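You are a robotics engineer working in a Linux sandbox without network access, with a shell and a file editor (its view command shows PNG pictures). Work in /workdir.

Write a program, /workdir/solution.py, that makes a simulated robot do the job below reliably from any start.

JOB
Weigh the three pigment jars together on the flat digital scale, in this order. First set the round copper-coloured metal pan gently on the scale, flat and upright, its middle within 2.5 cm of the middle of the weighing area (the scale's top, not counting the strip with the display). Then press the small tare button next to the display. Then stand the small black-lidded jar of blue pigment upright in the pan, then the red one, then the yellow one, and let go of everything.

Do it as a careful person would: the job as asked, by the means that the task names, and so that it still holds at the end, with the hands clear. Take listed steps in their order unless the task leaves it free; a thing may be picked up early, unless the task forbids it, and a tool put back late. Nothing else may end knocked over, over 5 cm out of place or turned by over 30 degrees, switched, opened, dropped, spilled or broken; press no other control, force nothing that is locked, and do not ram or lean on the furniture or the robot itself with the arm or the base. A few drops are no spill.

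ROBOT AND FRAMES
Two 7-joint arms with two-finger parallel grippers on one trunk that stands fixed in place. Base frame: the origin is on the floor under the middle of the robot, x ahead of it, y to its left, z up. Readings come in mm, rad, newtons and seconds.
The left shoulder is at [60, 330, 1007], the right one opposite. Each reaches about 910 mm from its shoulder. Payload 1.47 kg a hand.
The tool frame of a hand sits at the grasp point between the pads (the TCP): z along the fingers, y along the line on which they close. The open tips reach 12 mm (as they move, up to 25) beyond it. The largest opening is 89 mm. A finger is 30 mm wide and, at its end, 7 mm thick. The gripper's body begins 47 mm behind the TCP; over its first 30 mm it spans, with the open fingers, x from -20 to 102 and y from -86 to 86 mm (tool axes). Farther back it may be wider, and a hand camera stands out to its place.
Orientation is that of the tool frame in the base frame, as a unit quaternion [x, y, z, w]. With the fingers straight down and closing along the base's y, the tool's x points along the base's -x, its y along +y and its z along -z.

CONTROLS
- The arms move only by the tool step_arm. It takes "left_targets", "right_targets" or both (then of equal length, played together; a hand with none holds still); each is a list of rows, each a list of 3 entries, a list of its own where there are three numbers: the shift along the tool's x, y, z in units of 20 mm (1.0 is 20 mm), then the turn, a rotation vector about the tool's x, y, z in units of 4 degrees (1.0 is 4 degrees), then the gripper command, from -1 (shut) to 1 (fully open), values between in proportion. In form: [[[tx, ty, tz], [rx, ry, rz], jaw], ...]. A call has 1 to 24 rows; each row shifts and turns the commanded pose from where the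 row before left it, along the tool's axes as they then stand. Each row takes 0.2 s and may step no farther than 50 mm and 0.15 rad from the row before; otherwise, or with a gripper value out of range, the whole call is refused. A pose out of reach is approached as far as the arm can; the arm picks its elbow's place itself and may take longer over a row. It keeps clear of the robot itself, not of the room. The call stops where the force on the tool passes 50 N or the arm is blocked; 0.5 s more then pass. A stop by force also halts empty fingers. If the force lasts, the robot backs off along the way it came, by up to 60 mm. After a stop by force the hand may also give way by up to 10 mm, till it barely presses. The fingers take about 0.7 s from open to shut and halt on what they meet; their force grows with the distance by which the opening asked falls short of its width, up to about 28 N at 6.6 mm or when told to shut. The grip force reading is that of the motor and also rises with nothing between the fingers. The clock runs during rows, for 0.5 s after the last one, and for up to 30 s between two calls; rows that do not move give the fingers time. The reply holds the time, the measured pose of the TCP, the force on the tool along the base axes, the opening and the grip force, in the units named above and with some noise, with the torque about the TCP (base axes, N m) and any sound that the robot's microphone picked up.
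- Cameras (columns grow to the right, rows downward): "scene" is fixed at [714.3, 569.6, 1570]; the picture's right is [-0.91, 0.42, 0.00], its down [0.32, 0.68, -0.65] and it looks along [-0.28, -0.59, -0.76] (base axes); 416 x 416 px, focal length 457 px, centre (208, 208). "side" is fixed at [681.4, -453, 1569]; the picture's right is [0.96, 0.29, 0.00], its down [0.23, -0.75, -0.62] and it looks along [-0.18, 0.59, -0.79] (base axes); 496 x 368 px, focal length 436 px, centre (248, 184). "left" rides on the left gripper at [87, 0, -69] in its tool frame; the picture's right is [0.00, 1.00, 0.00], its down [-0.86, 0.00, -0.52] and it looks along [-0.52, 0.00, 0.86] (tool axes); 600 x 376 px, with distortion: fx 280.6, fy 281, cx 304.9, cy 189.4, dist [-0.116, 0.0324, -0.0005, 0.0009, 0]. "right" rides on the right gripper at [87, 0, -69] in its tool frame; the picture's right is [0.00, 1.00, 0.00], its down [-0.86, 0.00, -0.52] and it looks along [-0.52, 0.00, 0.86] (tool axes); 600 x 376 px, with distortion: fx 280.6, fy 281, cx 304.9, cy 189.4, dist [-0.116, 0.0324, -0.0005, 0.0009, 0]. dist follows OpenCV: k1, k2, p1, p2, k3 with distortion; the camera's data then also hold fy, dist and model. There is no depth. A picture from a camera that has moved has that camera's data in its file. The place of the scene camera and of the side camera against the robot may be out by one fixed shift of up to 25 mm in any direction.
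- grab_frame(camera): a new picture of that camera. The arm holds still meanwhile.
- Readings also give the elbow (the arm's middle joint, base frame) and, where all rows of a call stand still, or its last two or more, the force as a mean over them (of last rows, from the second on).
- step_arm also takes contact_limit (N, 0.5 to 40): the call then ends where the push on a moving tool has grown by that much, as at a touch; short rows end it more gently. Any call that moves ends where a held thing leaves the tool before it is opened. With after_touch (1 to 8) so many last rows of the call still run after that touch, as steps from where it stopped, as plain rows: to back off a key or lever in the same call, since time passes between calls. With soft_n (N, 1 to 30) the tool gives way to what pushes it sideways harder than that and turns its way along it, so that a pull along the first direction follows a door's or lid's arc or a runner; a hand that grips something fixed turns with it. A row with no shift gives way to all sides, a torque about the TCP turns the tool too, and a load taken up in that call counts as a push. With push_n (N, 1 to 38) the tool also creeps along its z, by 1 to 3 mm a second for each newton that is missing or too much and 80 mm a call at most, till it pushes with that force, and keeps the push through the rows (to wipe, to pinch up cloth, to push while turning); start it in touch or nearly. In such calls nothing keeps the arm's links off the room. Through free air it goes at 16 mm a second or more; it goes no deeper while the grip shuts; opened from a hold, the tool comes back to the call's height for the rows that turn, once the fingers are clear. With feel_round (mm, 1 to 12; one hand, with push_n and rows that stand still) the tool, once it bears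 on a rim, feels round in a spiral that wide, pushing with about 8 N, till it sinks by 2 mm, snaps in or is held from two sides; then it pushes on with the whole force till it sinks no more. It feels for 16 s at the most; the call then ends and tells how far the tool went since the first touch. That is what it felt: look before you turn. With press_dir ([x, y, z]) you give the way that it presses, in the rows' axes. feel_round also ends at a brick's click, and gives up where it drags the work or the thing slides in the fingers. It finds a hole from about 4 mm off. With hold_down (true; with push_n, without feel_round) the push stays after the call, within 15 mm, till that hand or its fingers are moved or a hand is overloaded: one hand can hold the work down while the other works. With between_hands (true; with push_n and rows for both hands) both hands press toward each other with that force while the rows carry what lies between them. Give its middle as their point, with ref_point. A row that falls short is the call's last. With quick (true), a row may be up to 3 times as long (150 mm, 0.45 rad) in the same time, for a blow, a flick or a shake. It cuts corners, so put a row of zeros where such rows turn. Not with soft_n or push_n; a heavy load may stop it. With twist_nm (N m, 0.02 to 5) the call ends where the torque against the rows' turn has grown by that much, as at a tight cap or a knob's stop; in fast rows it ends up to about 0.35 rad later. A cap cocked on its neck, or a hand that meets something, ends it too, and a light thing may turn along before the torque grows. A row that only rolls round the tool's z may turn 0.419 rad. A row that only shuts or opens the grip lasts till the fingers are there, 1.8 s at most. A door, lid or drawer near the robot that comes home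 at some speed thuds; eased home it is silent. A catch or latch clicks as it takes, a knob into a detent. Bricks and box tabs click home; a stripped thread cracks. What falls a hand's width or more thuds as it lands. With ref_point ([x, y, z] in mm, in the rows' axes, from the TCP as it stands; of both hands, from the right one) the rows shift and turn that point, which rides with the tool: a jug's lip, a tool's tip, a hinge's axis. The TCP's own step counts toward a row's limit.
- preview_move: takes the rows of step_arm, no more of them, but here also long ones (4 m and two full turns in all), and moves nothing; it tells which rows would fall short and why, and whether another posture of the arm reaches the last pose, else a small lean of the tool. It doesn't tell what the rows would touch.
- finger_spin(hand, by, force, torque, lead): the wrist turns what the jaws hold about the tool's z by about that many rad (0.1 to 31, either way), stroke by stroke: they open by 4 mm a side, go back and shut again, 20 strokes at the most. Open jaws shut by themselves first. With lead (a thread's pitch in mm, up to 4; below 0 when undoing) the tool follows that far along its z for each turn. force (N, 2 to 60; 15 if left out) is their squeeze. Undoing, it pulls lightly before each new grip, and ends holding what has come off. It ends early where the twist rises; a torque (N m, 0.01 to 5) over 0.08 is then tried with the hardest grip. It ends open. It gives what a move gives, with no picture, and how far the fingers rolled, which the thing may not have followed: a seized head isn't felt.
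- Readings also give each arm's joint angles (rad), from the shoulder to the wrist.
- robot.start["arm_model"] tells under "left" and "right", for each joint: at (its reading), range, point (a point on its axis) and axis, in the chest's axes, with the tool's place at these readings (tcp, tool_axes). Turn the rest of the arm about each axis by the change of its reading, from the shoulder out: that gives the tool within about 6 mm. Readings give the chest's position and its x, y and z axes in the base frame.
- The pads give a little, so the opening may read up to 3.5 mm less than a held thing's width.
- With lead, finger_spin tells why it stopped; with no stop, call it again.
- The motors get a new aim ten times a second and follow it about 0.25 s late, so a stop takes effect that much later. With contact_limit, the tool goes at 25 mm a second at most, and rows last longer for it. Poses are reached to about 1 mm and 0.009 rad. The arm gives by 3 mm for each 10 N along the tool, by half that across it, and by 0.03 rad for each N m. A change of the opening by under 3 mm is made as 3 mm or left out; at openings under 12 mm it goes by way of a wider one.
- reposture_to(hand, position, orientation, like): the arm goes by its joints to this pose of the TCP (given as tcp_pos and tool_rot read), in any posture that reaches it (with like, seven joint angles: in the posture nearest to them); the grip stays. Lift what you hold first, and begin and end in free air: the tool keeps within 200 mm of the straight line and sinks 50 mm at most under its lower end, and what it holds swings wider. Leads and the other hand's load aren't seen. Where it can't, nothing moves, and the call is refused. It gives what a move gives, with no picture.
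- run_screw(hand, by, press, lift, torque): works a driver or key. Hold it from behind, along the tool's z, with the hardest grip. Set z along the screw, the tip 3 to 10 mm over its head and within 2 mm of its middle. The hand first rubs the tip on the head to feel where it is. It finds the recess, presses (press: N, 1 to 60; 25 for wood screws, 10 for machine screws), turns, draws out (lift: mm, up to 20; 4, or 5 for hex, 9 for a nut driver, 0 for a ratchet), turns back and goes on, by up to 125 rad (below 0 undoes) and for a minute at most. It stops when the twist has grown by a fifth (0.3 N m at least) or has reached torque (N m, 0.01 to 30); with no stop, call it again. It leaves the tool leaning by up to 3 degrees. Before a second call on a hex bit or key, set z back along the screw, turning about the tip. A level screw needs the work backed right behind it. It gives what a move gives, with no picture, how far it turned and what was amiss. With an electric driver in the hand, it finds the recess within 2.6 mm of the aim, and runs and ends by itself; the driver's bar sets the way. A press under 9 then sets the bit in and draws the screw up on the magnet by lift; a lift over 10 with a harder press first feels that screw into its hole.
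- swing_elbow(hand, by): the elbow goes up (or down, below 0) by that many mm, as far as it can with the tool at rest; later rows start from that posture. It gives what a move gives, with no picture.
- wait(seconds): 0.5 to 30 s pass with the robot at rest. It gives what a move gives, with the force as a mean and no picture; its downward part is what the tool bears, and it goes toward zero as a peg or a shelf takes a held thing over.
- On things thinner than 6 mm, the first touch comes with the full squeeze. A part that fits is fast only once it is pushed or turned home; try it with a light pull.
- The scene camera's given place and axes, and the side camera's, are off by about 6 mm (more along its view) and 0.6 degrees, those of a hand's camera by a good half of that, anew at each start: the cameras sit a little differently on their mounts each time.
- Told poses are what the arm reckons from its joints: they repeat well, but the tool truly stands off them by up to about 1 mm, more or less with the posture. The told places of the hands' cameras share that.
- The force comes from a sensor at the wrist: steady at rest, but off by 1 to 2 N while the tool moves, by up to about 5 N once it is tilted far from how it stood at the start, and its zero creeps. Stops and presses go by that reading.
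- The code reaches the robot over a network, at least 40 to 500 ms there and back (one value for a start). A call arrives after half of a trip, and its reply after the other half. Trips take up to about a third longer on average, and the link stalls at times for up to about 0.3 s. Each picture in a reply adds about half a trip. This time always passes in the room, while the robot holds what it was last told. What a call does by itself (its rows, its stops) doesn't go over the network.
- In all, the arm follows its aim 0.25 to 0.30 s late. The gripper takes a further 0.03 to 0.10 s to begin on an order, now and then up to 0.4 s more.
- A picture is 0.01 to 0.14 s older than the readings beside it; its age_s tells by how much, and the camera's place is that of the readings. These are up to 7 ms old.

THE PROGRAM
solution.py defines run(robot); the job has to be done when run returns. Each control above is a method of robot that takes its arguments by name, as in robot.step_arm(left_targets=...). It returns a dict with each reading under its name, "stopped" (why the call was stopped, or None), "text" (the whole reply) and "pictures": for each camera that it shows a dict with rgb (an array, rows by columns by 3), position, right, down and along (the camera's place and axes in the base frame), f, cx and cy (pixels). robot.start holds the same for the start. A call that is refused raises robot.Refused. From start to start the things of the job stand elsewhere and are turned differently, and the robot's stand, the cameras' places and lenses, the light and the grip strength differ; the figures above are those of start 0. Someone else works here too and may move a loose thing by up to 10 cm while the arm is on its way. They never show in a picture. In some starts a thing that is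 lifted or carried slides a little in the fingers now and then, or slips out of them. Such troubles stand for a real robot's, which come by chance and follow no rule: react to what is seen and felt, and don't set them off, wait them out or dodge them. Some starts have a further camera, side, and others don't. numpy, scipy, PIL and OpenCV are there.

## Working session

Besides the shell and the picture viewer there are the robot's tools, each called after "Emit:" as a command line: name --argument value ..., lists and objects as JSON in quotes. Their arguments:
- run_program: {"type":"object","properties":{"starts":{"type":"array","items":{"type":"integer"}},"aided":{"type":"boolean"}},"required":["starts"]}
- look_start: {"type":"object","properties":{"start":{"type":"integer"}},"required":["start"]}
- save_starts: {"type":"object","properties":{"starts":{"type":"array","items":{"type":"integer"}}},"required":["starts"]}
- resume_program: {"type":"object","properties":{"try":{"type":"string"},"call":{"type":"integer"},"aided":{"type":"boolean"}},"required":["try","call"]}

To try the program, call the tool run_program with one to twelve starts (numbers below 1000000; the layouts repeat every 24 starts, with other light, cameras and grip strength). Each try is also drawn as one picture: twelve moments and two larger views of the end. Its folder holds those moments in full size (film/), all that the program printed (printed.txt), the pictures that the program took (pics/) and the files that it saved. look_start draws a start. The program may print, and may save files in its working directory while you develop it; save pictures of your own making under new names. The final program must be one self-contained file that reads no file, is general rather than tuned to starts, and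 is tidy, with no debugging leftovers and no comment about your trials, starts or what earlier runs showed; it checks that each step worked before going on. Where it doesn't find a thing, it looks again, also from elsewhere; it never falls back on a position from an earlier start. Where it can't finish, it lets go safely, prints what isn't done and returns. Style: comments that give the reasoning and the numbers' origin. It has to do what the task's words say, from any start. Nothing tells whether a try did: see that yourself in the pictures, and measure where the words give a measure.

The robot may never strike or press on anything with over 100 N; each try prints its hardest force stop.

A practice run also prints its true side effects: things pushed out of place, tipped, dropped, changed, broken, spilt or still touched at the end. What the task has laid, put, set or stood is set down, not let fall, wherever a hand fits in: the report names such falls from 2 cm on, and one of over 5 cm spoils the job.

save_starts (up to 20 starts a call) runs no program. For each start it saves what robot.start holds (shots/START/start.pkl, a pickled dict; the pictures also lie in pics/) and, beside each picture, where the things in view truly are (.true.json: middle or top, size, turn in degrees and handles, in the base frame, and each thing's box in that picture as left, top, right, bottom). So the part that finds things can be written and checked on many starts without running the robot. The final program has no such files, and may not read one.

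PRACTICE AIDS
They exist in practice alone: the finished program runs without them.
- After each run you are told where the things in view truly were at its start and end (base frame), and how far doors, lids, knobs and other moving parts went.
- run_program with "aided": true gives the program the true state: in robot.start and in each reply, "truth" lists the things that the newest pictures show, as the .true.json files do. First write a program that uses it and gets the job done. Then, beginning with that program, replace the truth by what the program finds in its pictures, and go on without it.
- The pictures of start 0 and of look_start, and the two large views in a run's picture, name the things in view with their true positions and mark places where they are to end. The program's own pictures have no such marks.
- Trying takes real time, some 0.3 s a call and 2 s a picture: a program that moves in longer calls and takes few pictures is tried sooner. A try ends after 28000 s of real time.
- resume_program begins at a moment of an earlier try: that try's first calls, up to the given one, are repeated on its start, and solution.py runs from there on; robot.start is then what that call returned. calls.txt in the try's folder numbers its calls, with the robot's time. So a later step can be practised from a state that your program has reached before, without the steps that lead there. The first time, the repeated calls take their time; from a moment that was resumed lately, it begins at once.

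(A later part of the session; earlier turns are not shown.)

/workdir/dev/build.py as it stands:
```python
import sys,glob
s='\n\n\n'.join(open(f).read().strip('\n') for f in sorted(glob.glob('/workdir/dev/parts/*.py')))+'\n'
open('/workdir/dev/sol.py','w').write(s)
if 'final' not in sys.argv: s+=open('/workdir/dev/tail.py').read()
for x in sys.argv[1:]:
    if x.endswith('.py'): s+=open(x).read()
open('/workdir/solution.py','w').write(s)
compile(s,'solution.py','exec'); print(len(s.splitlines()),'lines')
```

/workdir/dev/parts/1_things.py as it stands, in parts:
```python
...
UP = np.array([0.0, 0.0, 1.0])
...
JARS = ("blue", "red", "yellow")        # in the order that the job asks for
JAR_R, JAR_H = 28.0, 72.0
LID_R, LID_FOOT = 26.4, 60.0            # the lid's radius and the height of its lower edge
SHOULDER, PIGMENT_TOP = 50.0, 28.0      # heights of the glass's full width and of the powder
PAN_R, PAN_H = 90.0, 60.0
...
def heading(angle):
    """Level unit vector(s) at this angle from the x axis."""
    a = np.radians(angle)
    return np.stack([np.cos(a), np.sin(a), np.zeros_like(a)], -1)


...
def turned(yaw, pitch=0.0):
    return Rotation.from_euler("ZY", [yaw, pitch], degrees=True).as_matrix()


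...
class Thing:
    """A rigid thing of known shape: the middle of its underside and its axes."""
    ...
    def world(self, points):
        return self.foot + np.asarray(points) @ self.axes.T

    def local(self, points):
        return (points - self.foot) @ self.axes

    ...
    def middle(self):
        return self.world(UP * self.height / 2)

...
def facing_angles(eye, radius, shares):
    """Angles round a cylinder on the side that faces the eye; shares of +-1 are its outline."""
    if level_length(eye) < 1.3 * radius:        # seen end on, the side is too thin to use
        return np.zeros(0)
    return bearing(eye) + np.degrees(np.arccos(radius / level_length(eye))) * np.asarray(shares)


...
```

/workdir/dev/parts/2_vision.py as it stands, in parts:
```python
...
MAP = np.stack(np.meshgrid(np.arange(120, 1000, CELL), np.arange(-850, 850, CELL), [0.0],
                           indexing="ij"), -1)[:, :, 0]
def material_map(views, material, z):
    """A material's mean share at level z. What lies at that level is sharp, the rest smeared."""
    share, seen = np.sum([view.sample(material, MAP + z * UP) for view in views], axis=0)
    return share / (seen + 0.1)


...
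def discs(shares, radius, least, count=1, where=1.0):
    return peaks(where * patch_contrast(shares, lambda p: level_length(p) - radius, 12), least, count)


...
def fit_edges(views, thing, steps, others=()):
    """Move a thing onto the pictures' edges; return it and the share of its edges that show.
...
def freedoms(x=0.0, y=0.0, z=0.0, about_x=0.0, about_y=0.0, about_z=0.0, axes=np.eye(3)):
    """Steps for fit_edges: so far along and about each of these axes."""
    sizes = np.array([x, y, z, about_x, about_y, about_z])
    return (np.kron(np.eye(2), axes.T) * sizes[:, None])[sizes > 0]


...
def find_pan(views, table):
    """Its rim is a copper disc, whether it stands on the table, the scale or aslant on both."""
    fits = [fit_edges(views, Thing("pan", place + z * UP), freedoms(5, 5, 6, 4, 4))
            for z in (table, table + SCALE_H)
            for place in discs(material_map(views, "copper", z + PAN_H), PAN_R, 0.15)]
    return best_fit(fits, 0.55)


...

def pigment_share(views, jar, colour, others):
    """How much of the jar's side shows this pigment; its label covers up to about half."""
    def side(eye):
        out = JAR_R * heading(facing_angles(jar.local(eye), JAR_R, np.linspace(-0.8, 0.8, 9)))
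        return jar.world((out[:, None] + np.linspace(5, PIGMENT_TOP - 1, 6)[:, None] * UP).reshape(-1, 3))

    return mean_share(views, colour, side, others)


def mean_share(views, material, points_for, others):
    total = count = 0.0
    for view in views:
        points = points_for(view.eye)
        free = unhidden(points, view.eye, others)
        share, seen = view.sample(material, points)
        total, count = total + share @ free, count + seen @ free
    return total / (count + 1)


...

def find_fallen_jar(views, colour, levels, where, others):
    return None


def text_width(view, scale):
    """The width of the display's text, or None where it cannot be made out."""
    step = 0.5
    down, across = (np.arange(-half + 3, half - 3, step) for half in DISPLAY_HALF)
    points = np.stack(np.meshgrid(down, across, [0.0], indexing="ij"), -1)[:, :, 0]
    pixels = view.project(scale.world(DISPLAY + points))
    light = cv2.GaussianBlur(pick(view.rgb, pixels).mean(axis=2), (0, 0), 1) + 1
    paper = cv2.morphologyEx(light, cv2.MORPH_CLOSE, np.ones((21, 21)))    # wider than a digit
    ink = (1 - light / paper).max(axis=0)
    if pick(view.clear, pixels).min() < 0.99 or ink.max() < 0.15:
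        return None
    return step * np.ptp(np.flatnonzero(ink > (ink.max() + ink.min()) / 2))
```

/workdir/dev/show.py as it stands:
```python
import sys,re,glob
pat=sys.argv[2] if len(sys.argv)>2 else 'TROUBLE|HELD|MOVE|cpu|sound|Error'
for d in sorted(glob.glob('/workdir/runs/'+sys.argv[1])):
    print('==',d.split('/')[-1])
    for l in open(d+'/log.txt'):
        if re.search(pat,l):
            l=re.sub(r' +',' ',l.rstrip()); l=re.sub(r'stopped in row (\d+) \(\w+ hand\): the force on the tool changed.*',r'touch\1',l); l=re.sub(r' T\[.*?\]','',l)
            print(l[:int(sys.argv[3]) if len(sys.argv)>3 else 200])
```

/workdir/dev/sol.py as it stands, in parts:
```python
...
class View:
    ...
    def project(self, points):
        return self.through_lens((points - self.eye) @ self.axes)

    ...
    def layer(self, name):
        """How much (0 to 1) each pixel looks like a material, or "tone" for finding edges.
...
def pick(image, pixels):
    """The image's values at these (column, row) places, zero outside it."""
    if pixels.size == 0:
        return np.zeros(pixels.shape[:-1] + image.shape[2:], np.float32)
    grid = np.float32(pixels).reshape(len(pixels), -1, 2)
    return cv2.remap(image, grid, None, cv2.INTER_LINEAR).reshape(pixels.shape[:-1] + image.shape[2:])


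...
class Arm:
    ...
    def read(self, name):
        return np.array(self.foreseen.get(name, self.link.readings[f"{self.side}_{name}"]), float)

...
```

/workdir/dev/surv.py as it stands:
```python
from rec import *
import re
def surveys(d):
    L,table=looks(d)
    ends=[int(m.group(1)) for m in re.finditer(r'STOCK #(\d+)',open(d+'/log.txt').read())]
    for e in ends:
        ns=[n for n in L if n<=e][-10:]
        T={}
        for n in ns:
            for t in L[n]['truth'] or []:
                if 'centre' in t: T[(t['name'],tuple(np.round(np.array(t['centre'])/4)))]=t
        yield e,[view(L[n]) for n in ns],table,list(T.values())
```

View /workdir/dev/a.png

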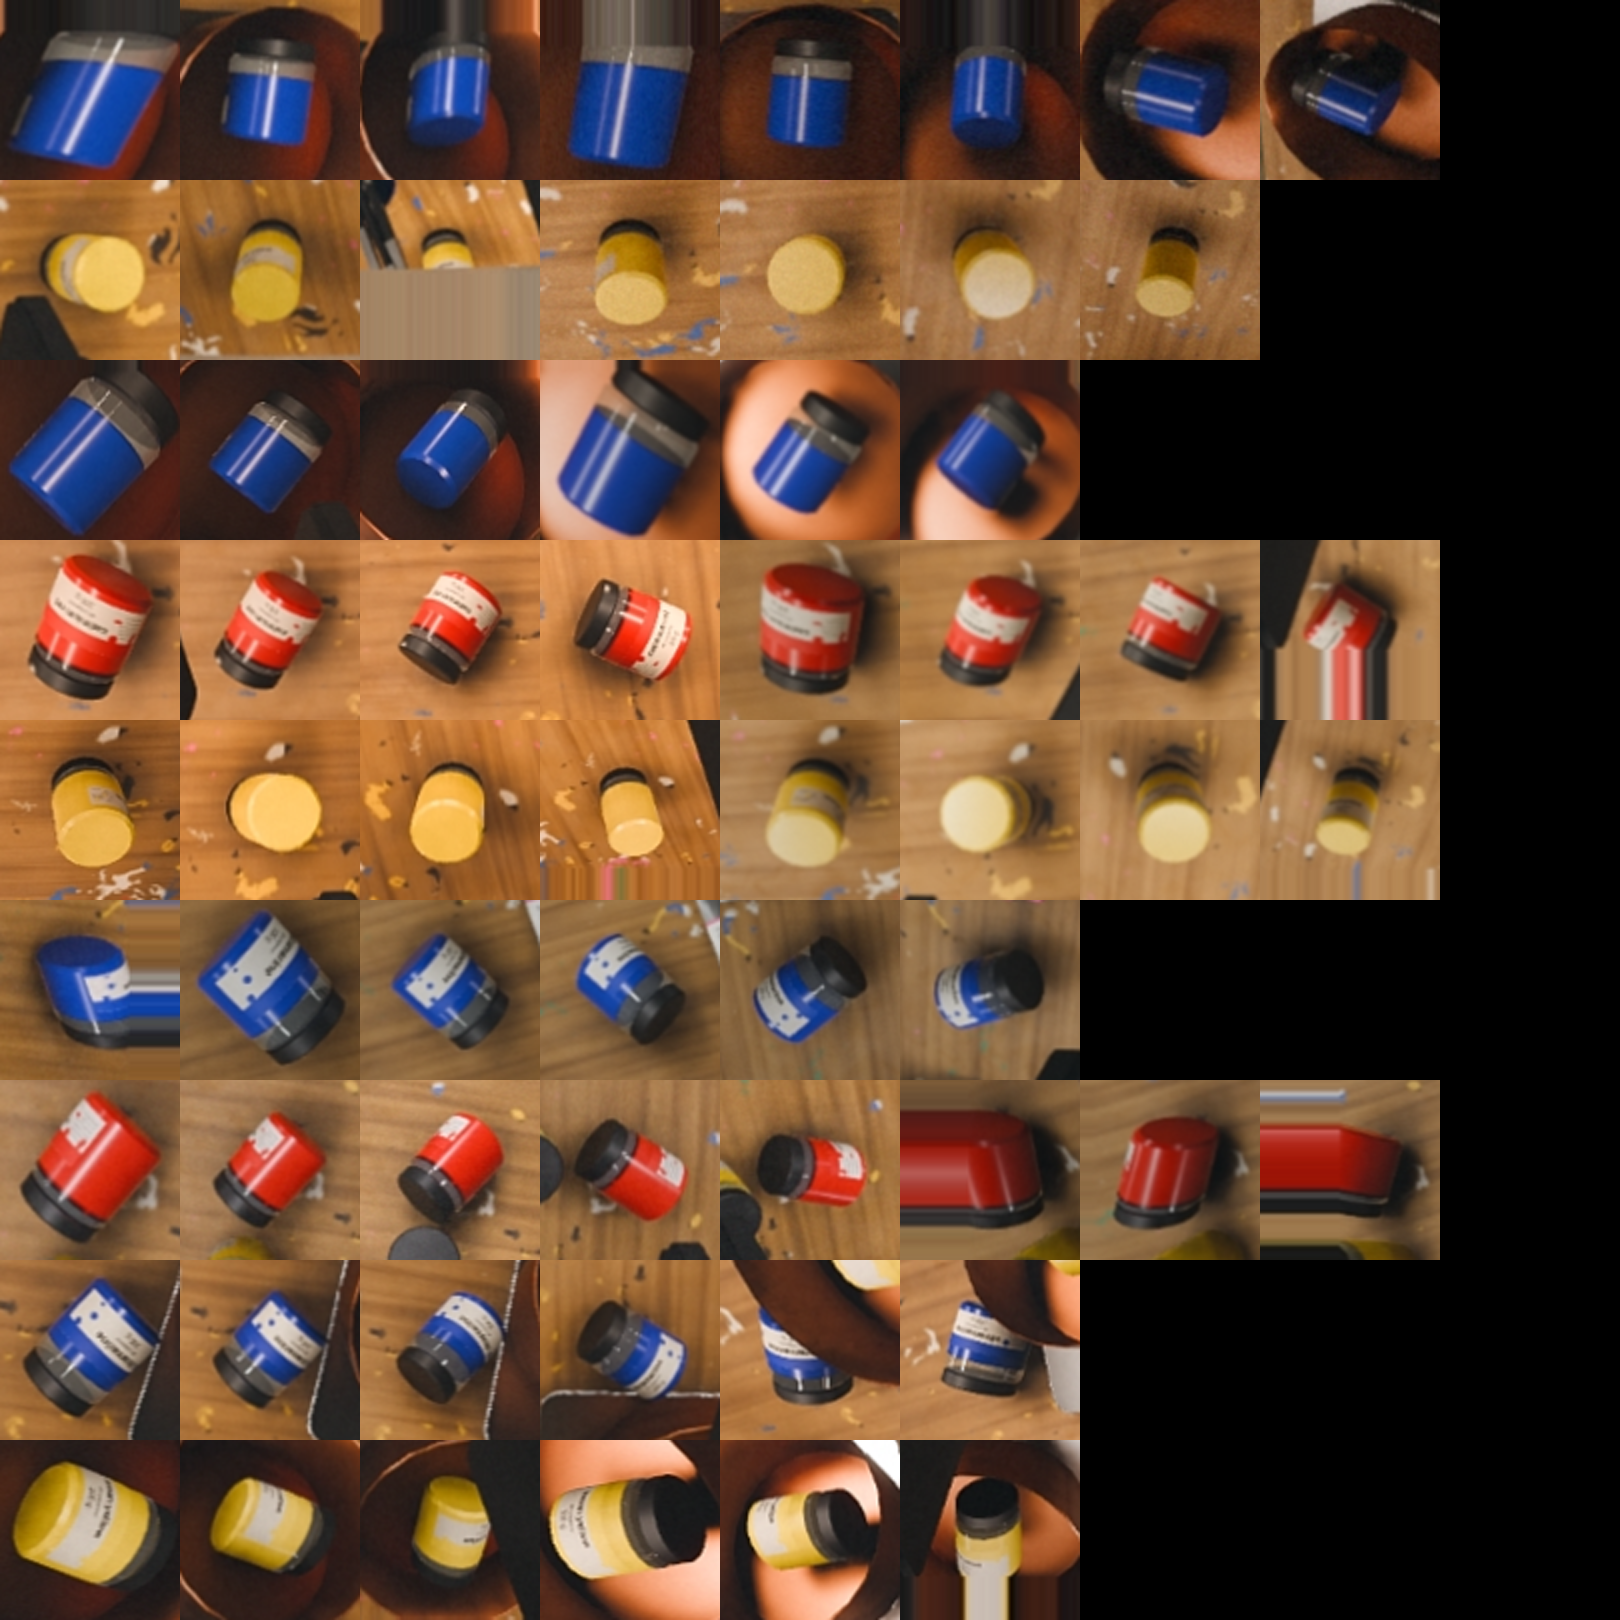

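```bash
cd /workdir/dev; python3 show.py '011_start13' '.' 175 | awk '/DROP red/{c++} c==1' | sed 's/ q\[.*\]//' | head -32; python3 show.py '011_start3' '.' 175 | awk '/DROP yellow/{c++} c==2' | sed 's/ q\[.*\]//'| head -12
```

```text
 DROP red table
 MOVE red cost 0.68 left grasp [667.3 179.2 830. -30. 0. 0. ] spot [632.5 6.1 804. ]
 WAY n17 strain 0.73 armroom 286 zmax 1150
 #56 t127 step r n17 [ 429.8 -470.8 1149.9 -70. 9.9 0.3] F[-0.1 0.3 0.1] gap 88.3
 ELBOW err 1 z 1301 dz 0
 #57 t128 step l n2 [ 430.2 470.5 1150.3 69.8 10.2 -0.1] F[0.3 0.6 0.3] gap 88.8
 WAY n17 strain 0.00 armroom 116 zmax 1150
 #58 t133 step l n20 [667.2 178.9 894.7 -30.1 -0.3 -0.1] F[-0.1 0.2 -0.1] gap 88.8
 ELBOW err 4 z 1219 dz -1
 TRUTH pigment jar [679.0, -24.0, 832.0] 90
 FIT red n2 #59 sup 0.88 at [667.4 179.6 780. ] shift [0.1 0.4 0. ] lean 0.0 err [-0.6 0.6 0. ] tilt 0
 #60 t137 step l n15 8 [667.3 179.9 830. -30.1 0.2 0.2] F[0.2 0. 0.2] gap 88.8
 FIT red n2 #61 sup 0.68 at [666.5 179.6 780. ] shift [-0.9 -0.1 0. ] lean 0.0 err [-1.5 0.6 0. ] tilt 0
 #62 t138 wait l n0 [667.4 179.9 830.3 -30.1 0.2 0.2] F[0.2 0.1 0.1] gap 88.8
 #63 t140 step l n2 [667.5 179.9 830.3 -30.1 0.2 0.2] F[-0.1 0.2 0.6] gap 55.2
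 #64 t142 step l n6 [668.1 179.9 852.3 -30.1 0.2 0.2] F[ 0.2 0. -1.8] gap 55.2
 #65 t143 wait l n0 [668. 179.9 852.1 -30.1 0.2 0.2] F[ 0.2 0. -1.8] gap 55.2
 HELD off(tool) [ 2. -0. 1.] 55
 #66 t147 step l n12 8 [606.3 195.3 867.1 -29.9 55.3 -0.2] F[-1. 2.2 -3. ] gap 55.2
 HELD off(tool) [-54. 9. 10.] 90
 #67 t148 step l n2 [606.3 195.1 866.9 -29.9 55.3 -0.2] F[-1. 2.6 -1. ] gap 88.3
 #68 t151 step l n10 [ 606.1 194.2 1049.9 -29.7 55.3 -0.3] F[-1.2 2.4 -1.4] gap 88.3
 DROP yellow 100
 MOVE yellow cost 0.91 left grasp [567.5 134.9 830. -30. 0. 0. ] spot [629.4 0.8 804. ]
 #69 t153 step l n2 [ 606.1 194.3 1050. -29.7 55.4 -0.2] F[-1.2 2.2 -1.3] gap 88.3
 WAY n10 strain 1001.00 armroom 54 zmax 1139
 #70 t157 step l n16 [568. 135.6 894.6 -29.9 0.1 0.1] F[0.1 0.4 0.2] gap 88.3
 ELBOW err 11 z 1265 dz -2
 TRUTH pigment jar [592.0, 193.0, 808.0] 90
 TRUTH round brush [334.0, 320.0, 885.0] 59
 TRUTH flat brush [324.0, 324.0, 896.0] 63
 TRUTH flat brush [319.0, 339.0, 885.0] 70
 DROP yellow 72
 MOVE yellow cost 0.93 left grasp [561.7 249.2 829.9 -70. 0. 0. ] spot [657.5 32.7 803.9]
 #92 t172 step l n2 [ 429.2 469.7 1150. 70.4 10.2 -0.3] F[ 0. 0. -0.1] gap 88.8
 WAY n23 strain 0.00 armroom 98 zmax 1150
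 #93 t177 step l n23 [560.8 249.4 894.8 -70.3 -0.3 -0.1] F[-0.2 -0.2 0.1] gap 88.8
 ELBOW err 6 z 1262 dz 2
 FIT yellow n2 #94 sup 0.81 at [561.3 249.2 779.9] shift [-0.4 0.1 0. ] lean 0.0 err [-0.7 0.2 -0.1] tilt 0
 #95 t180 step l n15 8 [561.6 248.9 841.4 -69.8 0.3 0.4] F[ 0. 0.2 -0.1] gap 88.8 touch14
 TROUBLE the left hand ended 12 mm off its aim (touch14
 #96 t186 step l n24 [ 462.5 418. 1135.9 36.5 7.4 0.1] F[ 0. -0.1 -0.3] gap 88.8
 #97 t188 step l n6 [ 430.4 469.8 1149.7 70.2 10. 0. ] F[ 0. -0.1 0.1] gap 88.8
 #98 t191 step l n13 [ 602.6 89.5 1090.2 1.8 -0.1 0.1] F[ 0.3 0.1 -0.1] gap 88.8
```

```bash
cd /workdir/dev; python3 - <<'E'
def sub(f,a,b,c=1):
    s=open('parts/'+f).read(); assert a in s,(f,a); open('parts/'+f,'w').write(s.replace(a,b,c))
sub('1_things.py','SHOULDER, PIGMENT_TOP = 50.0, 28.0 ','SHOULDER, PIGMENT_TOP = 50.0, 42.0 ')
s=open('parts/2_vision.py').read()
a=s.index('def pigment_share('); b=s.index('def mean_share(')
s=s[:a]+'''def side_share(views, jar, material, low, high, others):
    """How much of the jar's side between these heights looks like the material."""
    def side(eye):
        out = LID_R * heading(facing_angles(jar.local(eye), JAR_R, np.linspace(-0.8, 0.8, 9)))
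        return jar.world((out[:, None] + np.linspace(low, high, 6)[:, None] * UP).reshape(-1, 3))

    return mean_share(views, material, side, others)


def pigment_share(views, jar, colour, others):
    """The label covers up to about half of it, and from above the glass mirrors the table."""
    return side_share(views, jar, colour, 5, PIGMENT_TOP - 2, others)


'''+s[b:]
a=s.index('def find_fallen_jar('); b=s.index('def text_width(')
s=s[:a]+'''def find_fallen_jar(views, colour, levels, where, others):
    """A jar that lies, leans or stands on its lid: each such pose is tried on each spot of its colour."""
    poses = [(0, 180), *product(range(0, 360, 30), [90]), *product(range(0, 360, 45), [45])]
    fits = []
    for z, lean in product(levels, (45, 90, 180)):
        core = PIGMENT_TOP / 2 * UP
        rise = -min((np.array([[JAR_R, 0, 0], [LID_R, 0, JAR_H]]) - core) @ turned(0, lean)[2])
        for place in discs(material_map(views, colour, z + rise), JAR_R - 4, 0.15, 2, where):
            for yaw in np.arange(0, 360, 30) if lean < 180 else [0]:
                axes = turned(yaw, lean)
                guess = Thing(colour, place + (z + rise) * UP - axes @ core, axes)
                if side_share(views, guess, "grey", LID_FOOT + 2, JAR_H - 2, others) < 0.25:
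                    continue
                jar, support = fit_edges(views, guess, freedoms(5, 5, 5, 12, 12, axes=axes), others)
                fits.append((jar, support, pigment_share(views, jar, colour, others),
                             side_share(views, jar, "grey", LID_FOOT + 2, JAR_H - 2, others), z, lean))
    return fits


'''+s[b:]
open('parts/2_vision.py','w').write(s)
E
python3 build.py; cat > t9.py <<'E'
from surv import *
for d in sorted(glob.glob('/workdir/runs/011*')):
 for e,V,table,T in list(surveys(d))[-2:]:
  print(d[-8:],[(t['centre'],t['tilt']) for t in T if t['name']=='pigment jar'])
  pan=find_pan(V,table)
  w=np.ones(MAP.shape[:2],np.float32)
  for c in JARS:
    t=time.time(); F=find_fallen_jar(V,c,[table,table+21],w,[pan]); F.sort(key=lambda f:-f[1]*(f[2]+f[3]))
    print('  ',c,len(F),f'{time.time()-t:.0f}s',' | '.join(f'{f[0].middle.round()} l{f[0].lean:.0f} s{f[1]:.2f} p{f[2]:.2f} g{f[3]:.2f}' for f in F[:1]+[f for f in F if np.linalg.norm(f[0].foot-F[0][0].foot)>12][:1]))
E
OMP_NUM_THREADS=1 python3 t9.py
```

```text
1609 lines
1_start1 [([699.0, -185.0, 832.0], 90), ([679.0, 20.0, 816.0], 0), ([393.0, -96.0, 816.0], 180)]
   blue 41 3s [ 698. -184.  832.] l88 s0.95 p0.90 g0.93 | [ 701. -184.  807.] l74 s0.74 p0.82 g0.78
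   red 21 2s [678.  21. 815.] l1 s0.94 p0.55 g0.55 | [673.  24. 818.] l12 s0.75 p0.36 g0.76
   yellow 6 1s [391. -97. 815.] l6 s0.84 p0.51 g0.12 | [ 392. -104.  821.] l22 s0.70 p0.39 g0.36
1_start1 [([699.0, -185.0, 832.0], 90), ([679.0, 20.0, 816.0], 0), ([393.0, -96.0, 816.0], 180)]
   blue 39 3s [ 698. -184.  832.] l88 s0.95 p0.92 g0.95 | [ 697. -187.  820.] l71 s0.67 p0.82 g0.82
   red 17 2s [ 688. -238.  815.] l168 s0.48 p0.18 g0.83 | [ 706. -228.  844.] l85 s0.57 p0.18 g0.51
   yellow 1 1s [ 391. -101.  815.] l13 s0.85 p0.44 g0.17
_start13 [([679.0, -24.0, 832.0], 90), ([603.0, 212.0, 808.0], 90), ([419.0, 0.0, 816.0], 180)]
   blue 63 4s [677. -24. 832.] l91 s0.93 p0.94 g0.83 | [677. -30. 828.] l53 s0.69 p0.69 g0.55
   red 48 3s [602. 214. 808.] l50 s0.70 p0.25 g0.46 | [606. 210. 798.] l169 s0.68 p0.51 g0.21
   yellow 5 1s [ 319. -431.  841.] l40 s0.41 p0.12 g0.45 | [ 300. -443.  805.] l76 s0.50 p0.08 g0.24
_start13 [([679.0, -24.0, 832.0], 90), ([603.0, 212.0, 808.0], 90), ([419.0, 0.0, 816.0], 180)]
   blue 48 3s [678. -24. 830.] l89 s0.95 p0.98 g0.87 | [674. -25. 804.] l91 s0.64 p0.88 g0.68
   red 17 2s [605. 212. 805.] l109 s0.75 p0.49 g0.11 | [599. 210. 808.] l34 s0.65 p0.35 g0.31
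   yellow 3 1s [ 301. -441.  800.] l80 s0.57 p0.10 g0.37 | [ 318. -457.  799.] l67 s0.51 p0.18 g0.29
1_start3 [([651.0, -254.0, 808.0], 90), ([652.0, 243.0, 807.0], 90), ([562.0, 249.0, 816.0], 0)]
   blue 45 3s [ 652. -255.  807.] l88 s0.93 p0.64 g0.87 | [ 652. -249.  819.] l47 s0.70 p0.56 g0.46
   red 12 1s [653. 243. 806.] l91 s0.92 p0.81 g0.85 | [652. 233. 793.] l77 s0.68 p0.61 g0.46
   yellow 26 2s [562. 248. 816.] l1 s0.94 p0.67 g0.58 | [567. 245. 820.] l14 s0.72 p0.43 g0.82
1_start3 [([651.0, -254.0, 808.0], 90), ([652.0, 243.0, 807.0], 90), ([562.0, 249.0, 816.0], 0)]
   blue 48 3s [ 651. -255.  807.] l87 s0.92 p0.60 g0.85 | [ 652. -255.  810.] l56 s0.79 p0.46 g0.56
   red 26 2s [653. 243. 807.] l89 s0.91 p0.79 g0.83 | [657. 241. 797.] l172 s0.74 p0.61 g0.52
   yellow 19 2s [564. 245. 815.] l7 s0.87 p0.52 g0.37 | [569. 229. 838.] l72 s0.46 p0.15 g0.70
1_start7 [([611.0, 161.0, 807.0], 90), ([1162.0, 175.0, 28.0], 90), ([671.0, 21.0, 832.0], 90)]
   blue 53 4s [611. 161. 809.] l62 s0.75 p0.19 g0.87 | [360. 382. 805.] l87 s0.51 p0.73 g0.72
   red 0 0s 
   yellow 10 1s [672.  24. 824.] l166 s0.66 p0.43 g0.47 | [674.  26. 845.] l48 s0.64 p0.27 g0.37
1_start7 [([611.0, 161.0, 807.0], 90), ([1162.0, 175.0, 28.0], 90), ([671.0, 21.0, 832.0], 90)]
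   blue 51 4s [365. 376. 792.] l81 s0.54 p0.64 g0.89 | [369. 376. 809.] l82 s0.51 p0.71 g0.91
   red 0 0s 
   yellow 35 3s [672.  22. 830.] l89 s0.87 p0.29 g0.91 | [672.  25. 827.] l163 s0.71 p0.44 g0.56
```

```bash
cd /workdir/dev; cat > t10.py <<'E'
from surv import *
ims=[]
for d in sorted(glob.glob('/workdir/runs/011*')):
  e,V,table,T=list(surveys(d))[-1]
  for t in T:
    if t['name']=='pigment jar' and t['tilt']>5 and t['centre'][2]>700:
      c=np.array(t['centre'])
      row=[]
      for v in V:
        p=v.project(c[None])[0]
        if pick(v.clear,p[None])[0]>.9:
          L=np.dstack([v.layer('blue'),v.layer('yellow'),np.maximum(v.layer('red'),v.layer('yellow'))])*255+(v.layer('grey')*120+v.layer('copper')*0)[...,None]+v.layer('copper')[...,None]*(1-v.layer('red'))[...,None]*[0,0,70]
          row.append(cv2.resize(cv2.getRectSubPix(np.uint8(np.clip(L,0,255)),(110,110),tuple(map(float,p))),(140,140),interpolation=cv2.INTER_CUBIC))
      row=(row+[np.zeros((140,140,3),np.uint8)]*9)[:8]; ims.append(np.hstack(row))
cv2.imwrite('a.png',np.vstack(ims))
E
python3 t10.py
```

```text
(no output)
```

View /workdir/dev/a.png

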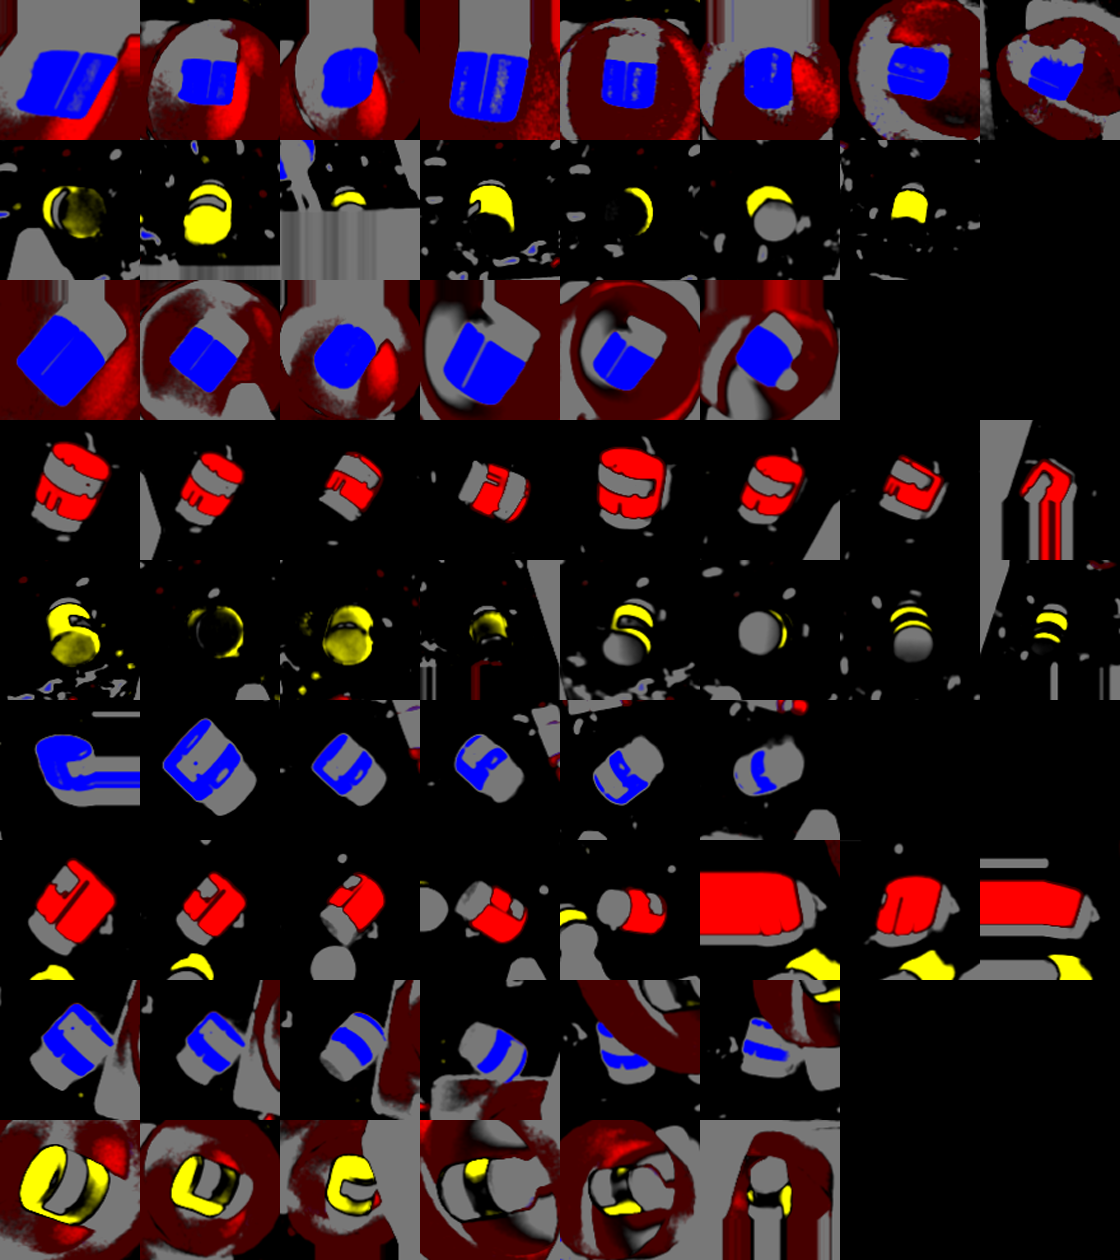

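```bash
cd /workdir/dev; python3 - <<'E'
def sub(f,a,b,c=1):
    s=open('parts/'+f).read(); assert a in s,(f,a); open('parts/'+f,'w').write(s.replace(a,b,c))
s=open('parts/2_vision.py').read()
a=s.index('def find_fallen_jar('); b=s.index('def text_width(')
s=s[:a]+'''def find_fallen_jar(views, colour, levels, where, others):
    """A jar that leans, lies or stands on its lid: each is tried on each spot of its colour."""
    core = PIGMENT_TOP / 2 * UP
    fits = []
    for z, (lean, yaws, steps) in product(levels, ((45, 8, freedoms(5, 5, 4, 10, 10, 10)),
                                                   (90, 12, freedoms(7, 7, 1, about_z=12)),
                                                   (180, 1, freedoms(7, 7, 1)))):
        z = z - min((np.array([[JAR_R, 0, 0], [LID_R, 0, JAR_H]]) - core) @ turned(0, lean)[2])
        for place in discs(material_map(views, colour, z), JAR_R, 0.1, 3, where):
            for yaw in np.arange(yaws) * 360 / yaws:
                axes = turned(yaw, lean)
                jar, support = fit_edges(views, Thing(colour, place + z * UP - axes @ core, axes), steps, others)
                fits.append((jar, support, pigment_share(views, jar, colour, others),
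                             side_share(views, jar, "grey", LID_FOOT + 2, JAR_H - 2, others),
                             side_share(views, jar, colour, LID_FOOT + 2, JAR_H - 2, others), lean))
    return fits


'''+s[b:]
open('parts/2_vision.py','w').write(s)
E
python3 build.py; cat > t9.py <<'E'
from surv import *
from multiprocessing import Pool
def one(d):
 o=[]
 for e,V,table,T in list(surveys(d))[-2:]:
  o.append(str((d[-8:],[(t['centre'],t['tilt']) for t in T if t['name']=='pigment jar'])))
  pan=find_pan(V,table)
  w=np.ones(MAP.shape[:2],np.float32)
  for c in JARS:
    t=time.time(); F=find_fallen_jar(V,c,[table,table+21],w,[pan]); F.sort(key=lambda f:-f[1]-.3*(f[2]+f[3]-f[4]))
    o.append(f'   {c} {len(F)} {time.time()-t:.0f}s '+' | '.join(f'{f[0].middle.round()} l{f[0].lean:.0f} s{f[1]:.2f} p{f[2]:.2f} g{f[3]:.2f} {f[4]:.2f}' for f in F[:1]+[f for f in F if np.linalg.norm(f[0].foot-F[0][0].foot)>12][:1]))
 return '\n'.join(o)
with Pool(2) as P: print('\n'.join(P.map(one,sorted(glob.glob('/workdir/runs/011*')))))
E
OMP_NUM_THREADS=1 python3 t9.py
```

```text
1608 lines
('1_start1', [([699.0, -185.0, 832.0], 90), ([679.0, 20.0, 816.0], 0), ([393.0, -96.0, 816.0], 180)])
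   blue 126 8s [ 698. -184.  833.] l90 s0.96 p0.90 g0.92 0.00 | [ 697. -181.  806.] l90 s0.70 p0.82 g0.76 0.10
   red 83 6s [676.  28. 818.] l17 s0.73 p0.42 g0.76 0.00 | [671.  24. 819.] l14 s0.71 p0.31 g0.76 0.00
   yellow 118 8s [392. -95. 815.] l180 s0.90 p0.66 g0.23 0.04 | [392. -99. 815.] l11 s0.79 p0.50 g0.32 0.27
('1_start1', [([699.0, -185.0, 832.0], 90), ([679.0, 20.0, 816.0], 0), ([393.0, -96.0, 816.0], 180)])
   blue 126 8s [ 698. -184.  831.] l90 s0.96 p0.92 g0.96 0.00 | [ 696. -184.  812.] l90 s0.63 p0.79 g0.78 0.13
   red 103 7s [ 699. -222.  803.] l90 s0.58 p0.17 g0.49 0.00 | [ 670. -194.  832.] l59 s0.68 p0.24 g0.06 0.06
   yellow 84 6s [392. -95. 816.] l180 s0.92 p0.65 g0.23 0.11 | [ 390. -102.  818.] l15 s0.82 p0.41 g0.11 0.44
('_start13', [([679.0, -24.0, 832.0], 90), ([603.0, 212.0, 808.0], 90), ([419.0, 0.0, 816.0], 180)])
   blue 126 8s [677. -24. 832.] l90 s0.95 p0.94 g0.84 0.00 | [677. -25. 830.] l90 s0.64 p0.66 g0.60 0.11
   red 105 7s [603. 212. 808.] l90 s0.92 p0.46 g0.70 0.00 | [602. 213. 807.] l90 s0.86 p0.46 g0.49 0.29
   yellow 125 8s [418.   1. 817.] l180 s0.93 p0.40 g0.35 0.01 | [420.   1. 817.] l4 s0.82 p0.38 g0.06 0.38
('_start13', [([679.0, -24.0, 832.0], 90), ([603.0, 212.0, 808.0], 90), ([419.0, 0.0, 816.0], 180)])
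   blue 126 8s [678. -24. 831.] l90 s0.95 p0.99 g0.87 0.00 | [676. -23. 807.] l90 s0.64 p0.90 g0.72 0.15
   red 126 9s [604. 212. 806.] l90 s0.94 p0.44 g0.73 0.00 | [605. 208. 818.] l90 s0.74 p0.33 g0.61 0.00
   yellow 91 7s [418.   1. 817.] l180 s0.93 p0.37 g0.28 0.01 | [418.  -1. 816.] l4 s0.88 p0.36 g0.00 0.35
('1_start3', [([651.0, -254.0, 808.0], 90), ([652.0, 243.0, 807.0], 90), ([562.0, 249.0, 816.0], 0)])
   blue 126 9s [ 651. -255.  807.] l90 s0.94 p0.63 g0.85 0.00 | [ 653. -249.  819.] l90 s0.75 p0.53 g0.74 0.01
   red 105 7s [653. 243. 806.] l90 s0.93 p0.81 g0.85 0.00 | [651. 233. 820.] l90 s0.69 p0.65 g0.57 0.03
   yellow 72 5s [562. 249. 816.] l0 s0.94 p0.68 g0.58 0.00 | [562. 250. 815.] l180 s0.90 p0.45 g0.03 0.35
('1_start3', [([651.0, -254.0, 808.0], 90), ([652.0, 243.0, 807.0], 90), ([562.0, 249.0, 816.0], 0)])
   blue 126 9s [ 651. -255.  808.] l90 s0.90 p0.61 g0.83 0.00 | [ 651. -255.  810.] l59 s0.74 p0.47 g0.60 0.31
   red 113 8s [653. 243. 807.] l90 s0.92 p0.79 g0.83 0.00 | [660. 239. 807.] l180 s0.64 p0.73 g0.52 0.20
   yellow 56 4s [564. 244. 818.] l11 s0.83 p0.56 g0.57 0.00 | [556. 240. 814.] l18 s0.74 p0.29 g0.24 0.00
('1_start7', [([611.0, 161.0, 807.0], 90), ([1162.0, 175.0, 28.0], 90), ([671.0, 21.0, 832.0], 90)])
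   blue 126 8s [612. 161. 807.] l90 s0.93 p0.48 g0.75 0.00 | [613. 161. 803.] l57 s0.79 p0.19 g0.88 0.11
   red 20 2s [ 671. -316.  804.] l90 s0.48 p0.05 g0.56 0.00 | [ 668. -321.  808.] l90 s0.41 p0.03 g0.56 0.00
   yellow 103 7s [672.  22. 830.] l90 s0.90 p0.25 g0.90 0.00 | [670.  25. 815.] l90 s0.77 p0.25 g0.86 0.00
('1_start7', [([611.0, 161.0, 807.0], 90), ([1162.0, 175.0, 28.0], 90), ([671.0, 21.0, 832.0], 90)])
   blue 126 8s [612. 160. 807.] l90 s0.93 p0.49 g0.74 0.00 | [611. 161. 806.] l90 s0.88 p0.35 g0.57 0.43
   red 12 1s [ 670. -292.  800.] l90 s0.45 p0.08 g0.59 0.00 | [ 662. -333.  810.] l90 s0.49 p0.04 g0.43 0.00
   yellow 75 5s [672.  21. 832.] l90 s0.86 p0.31 g0.92 0.00 | [673.  33. 827.] l180 s0.67 p0.52 g0.47 0.06
```

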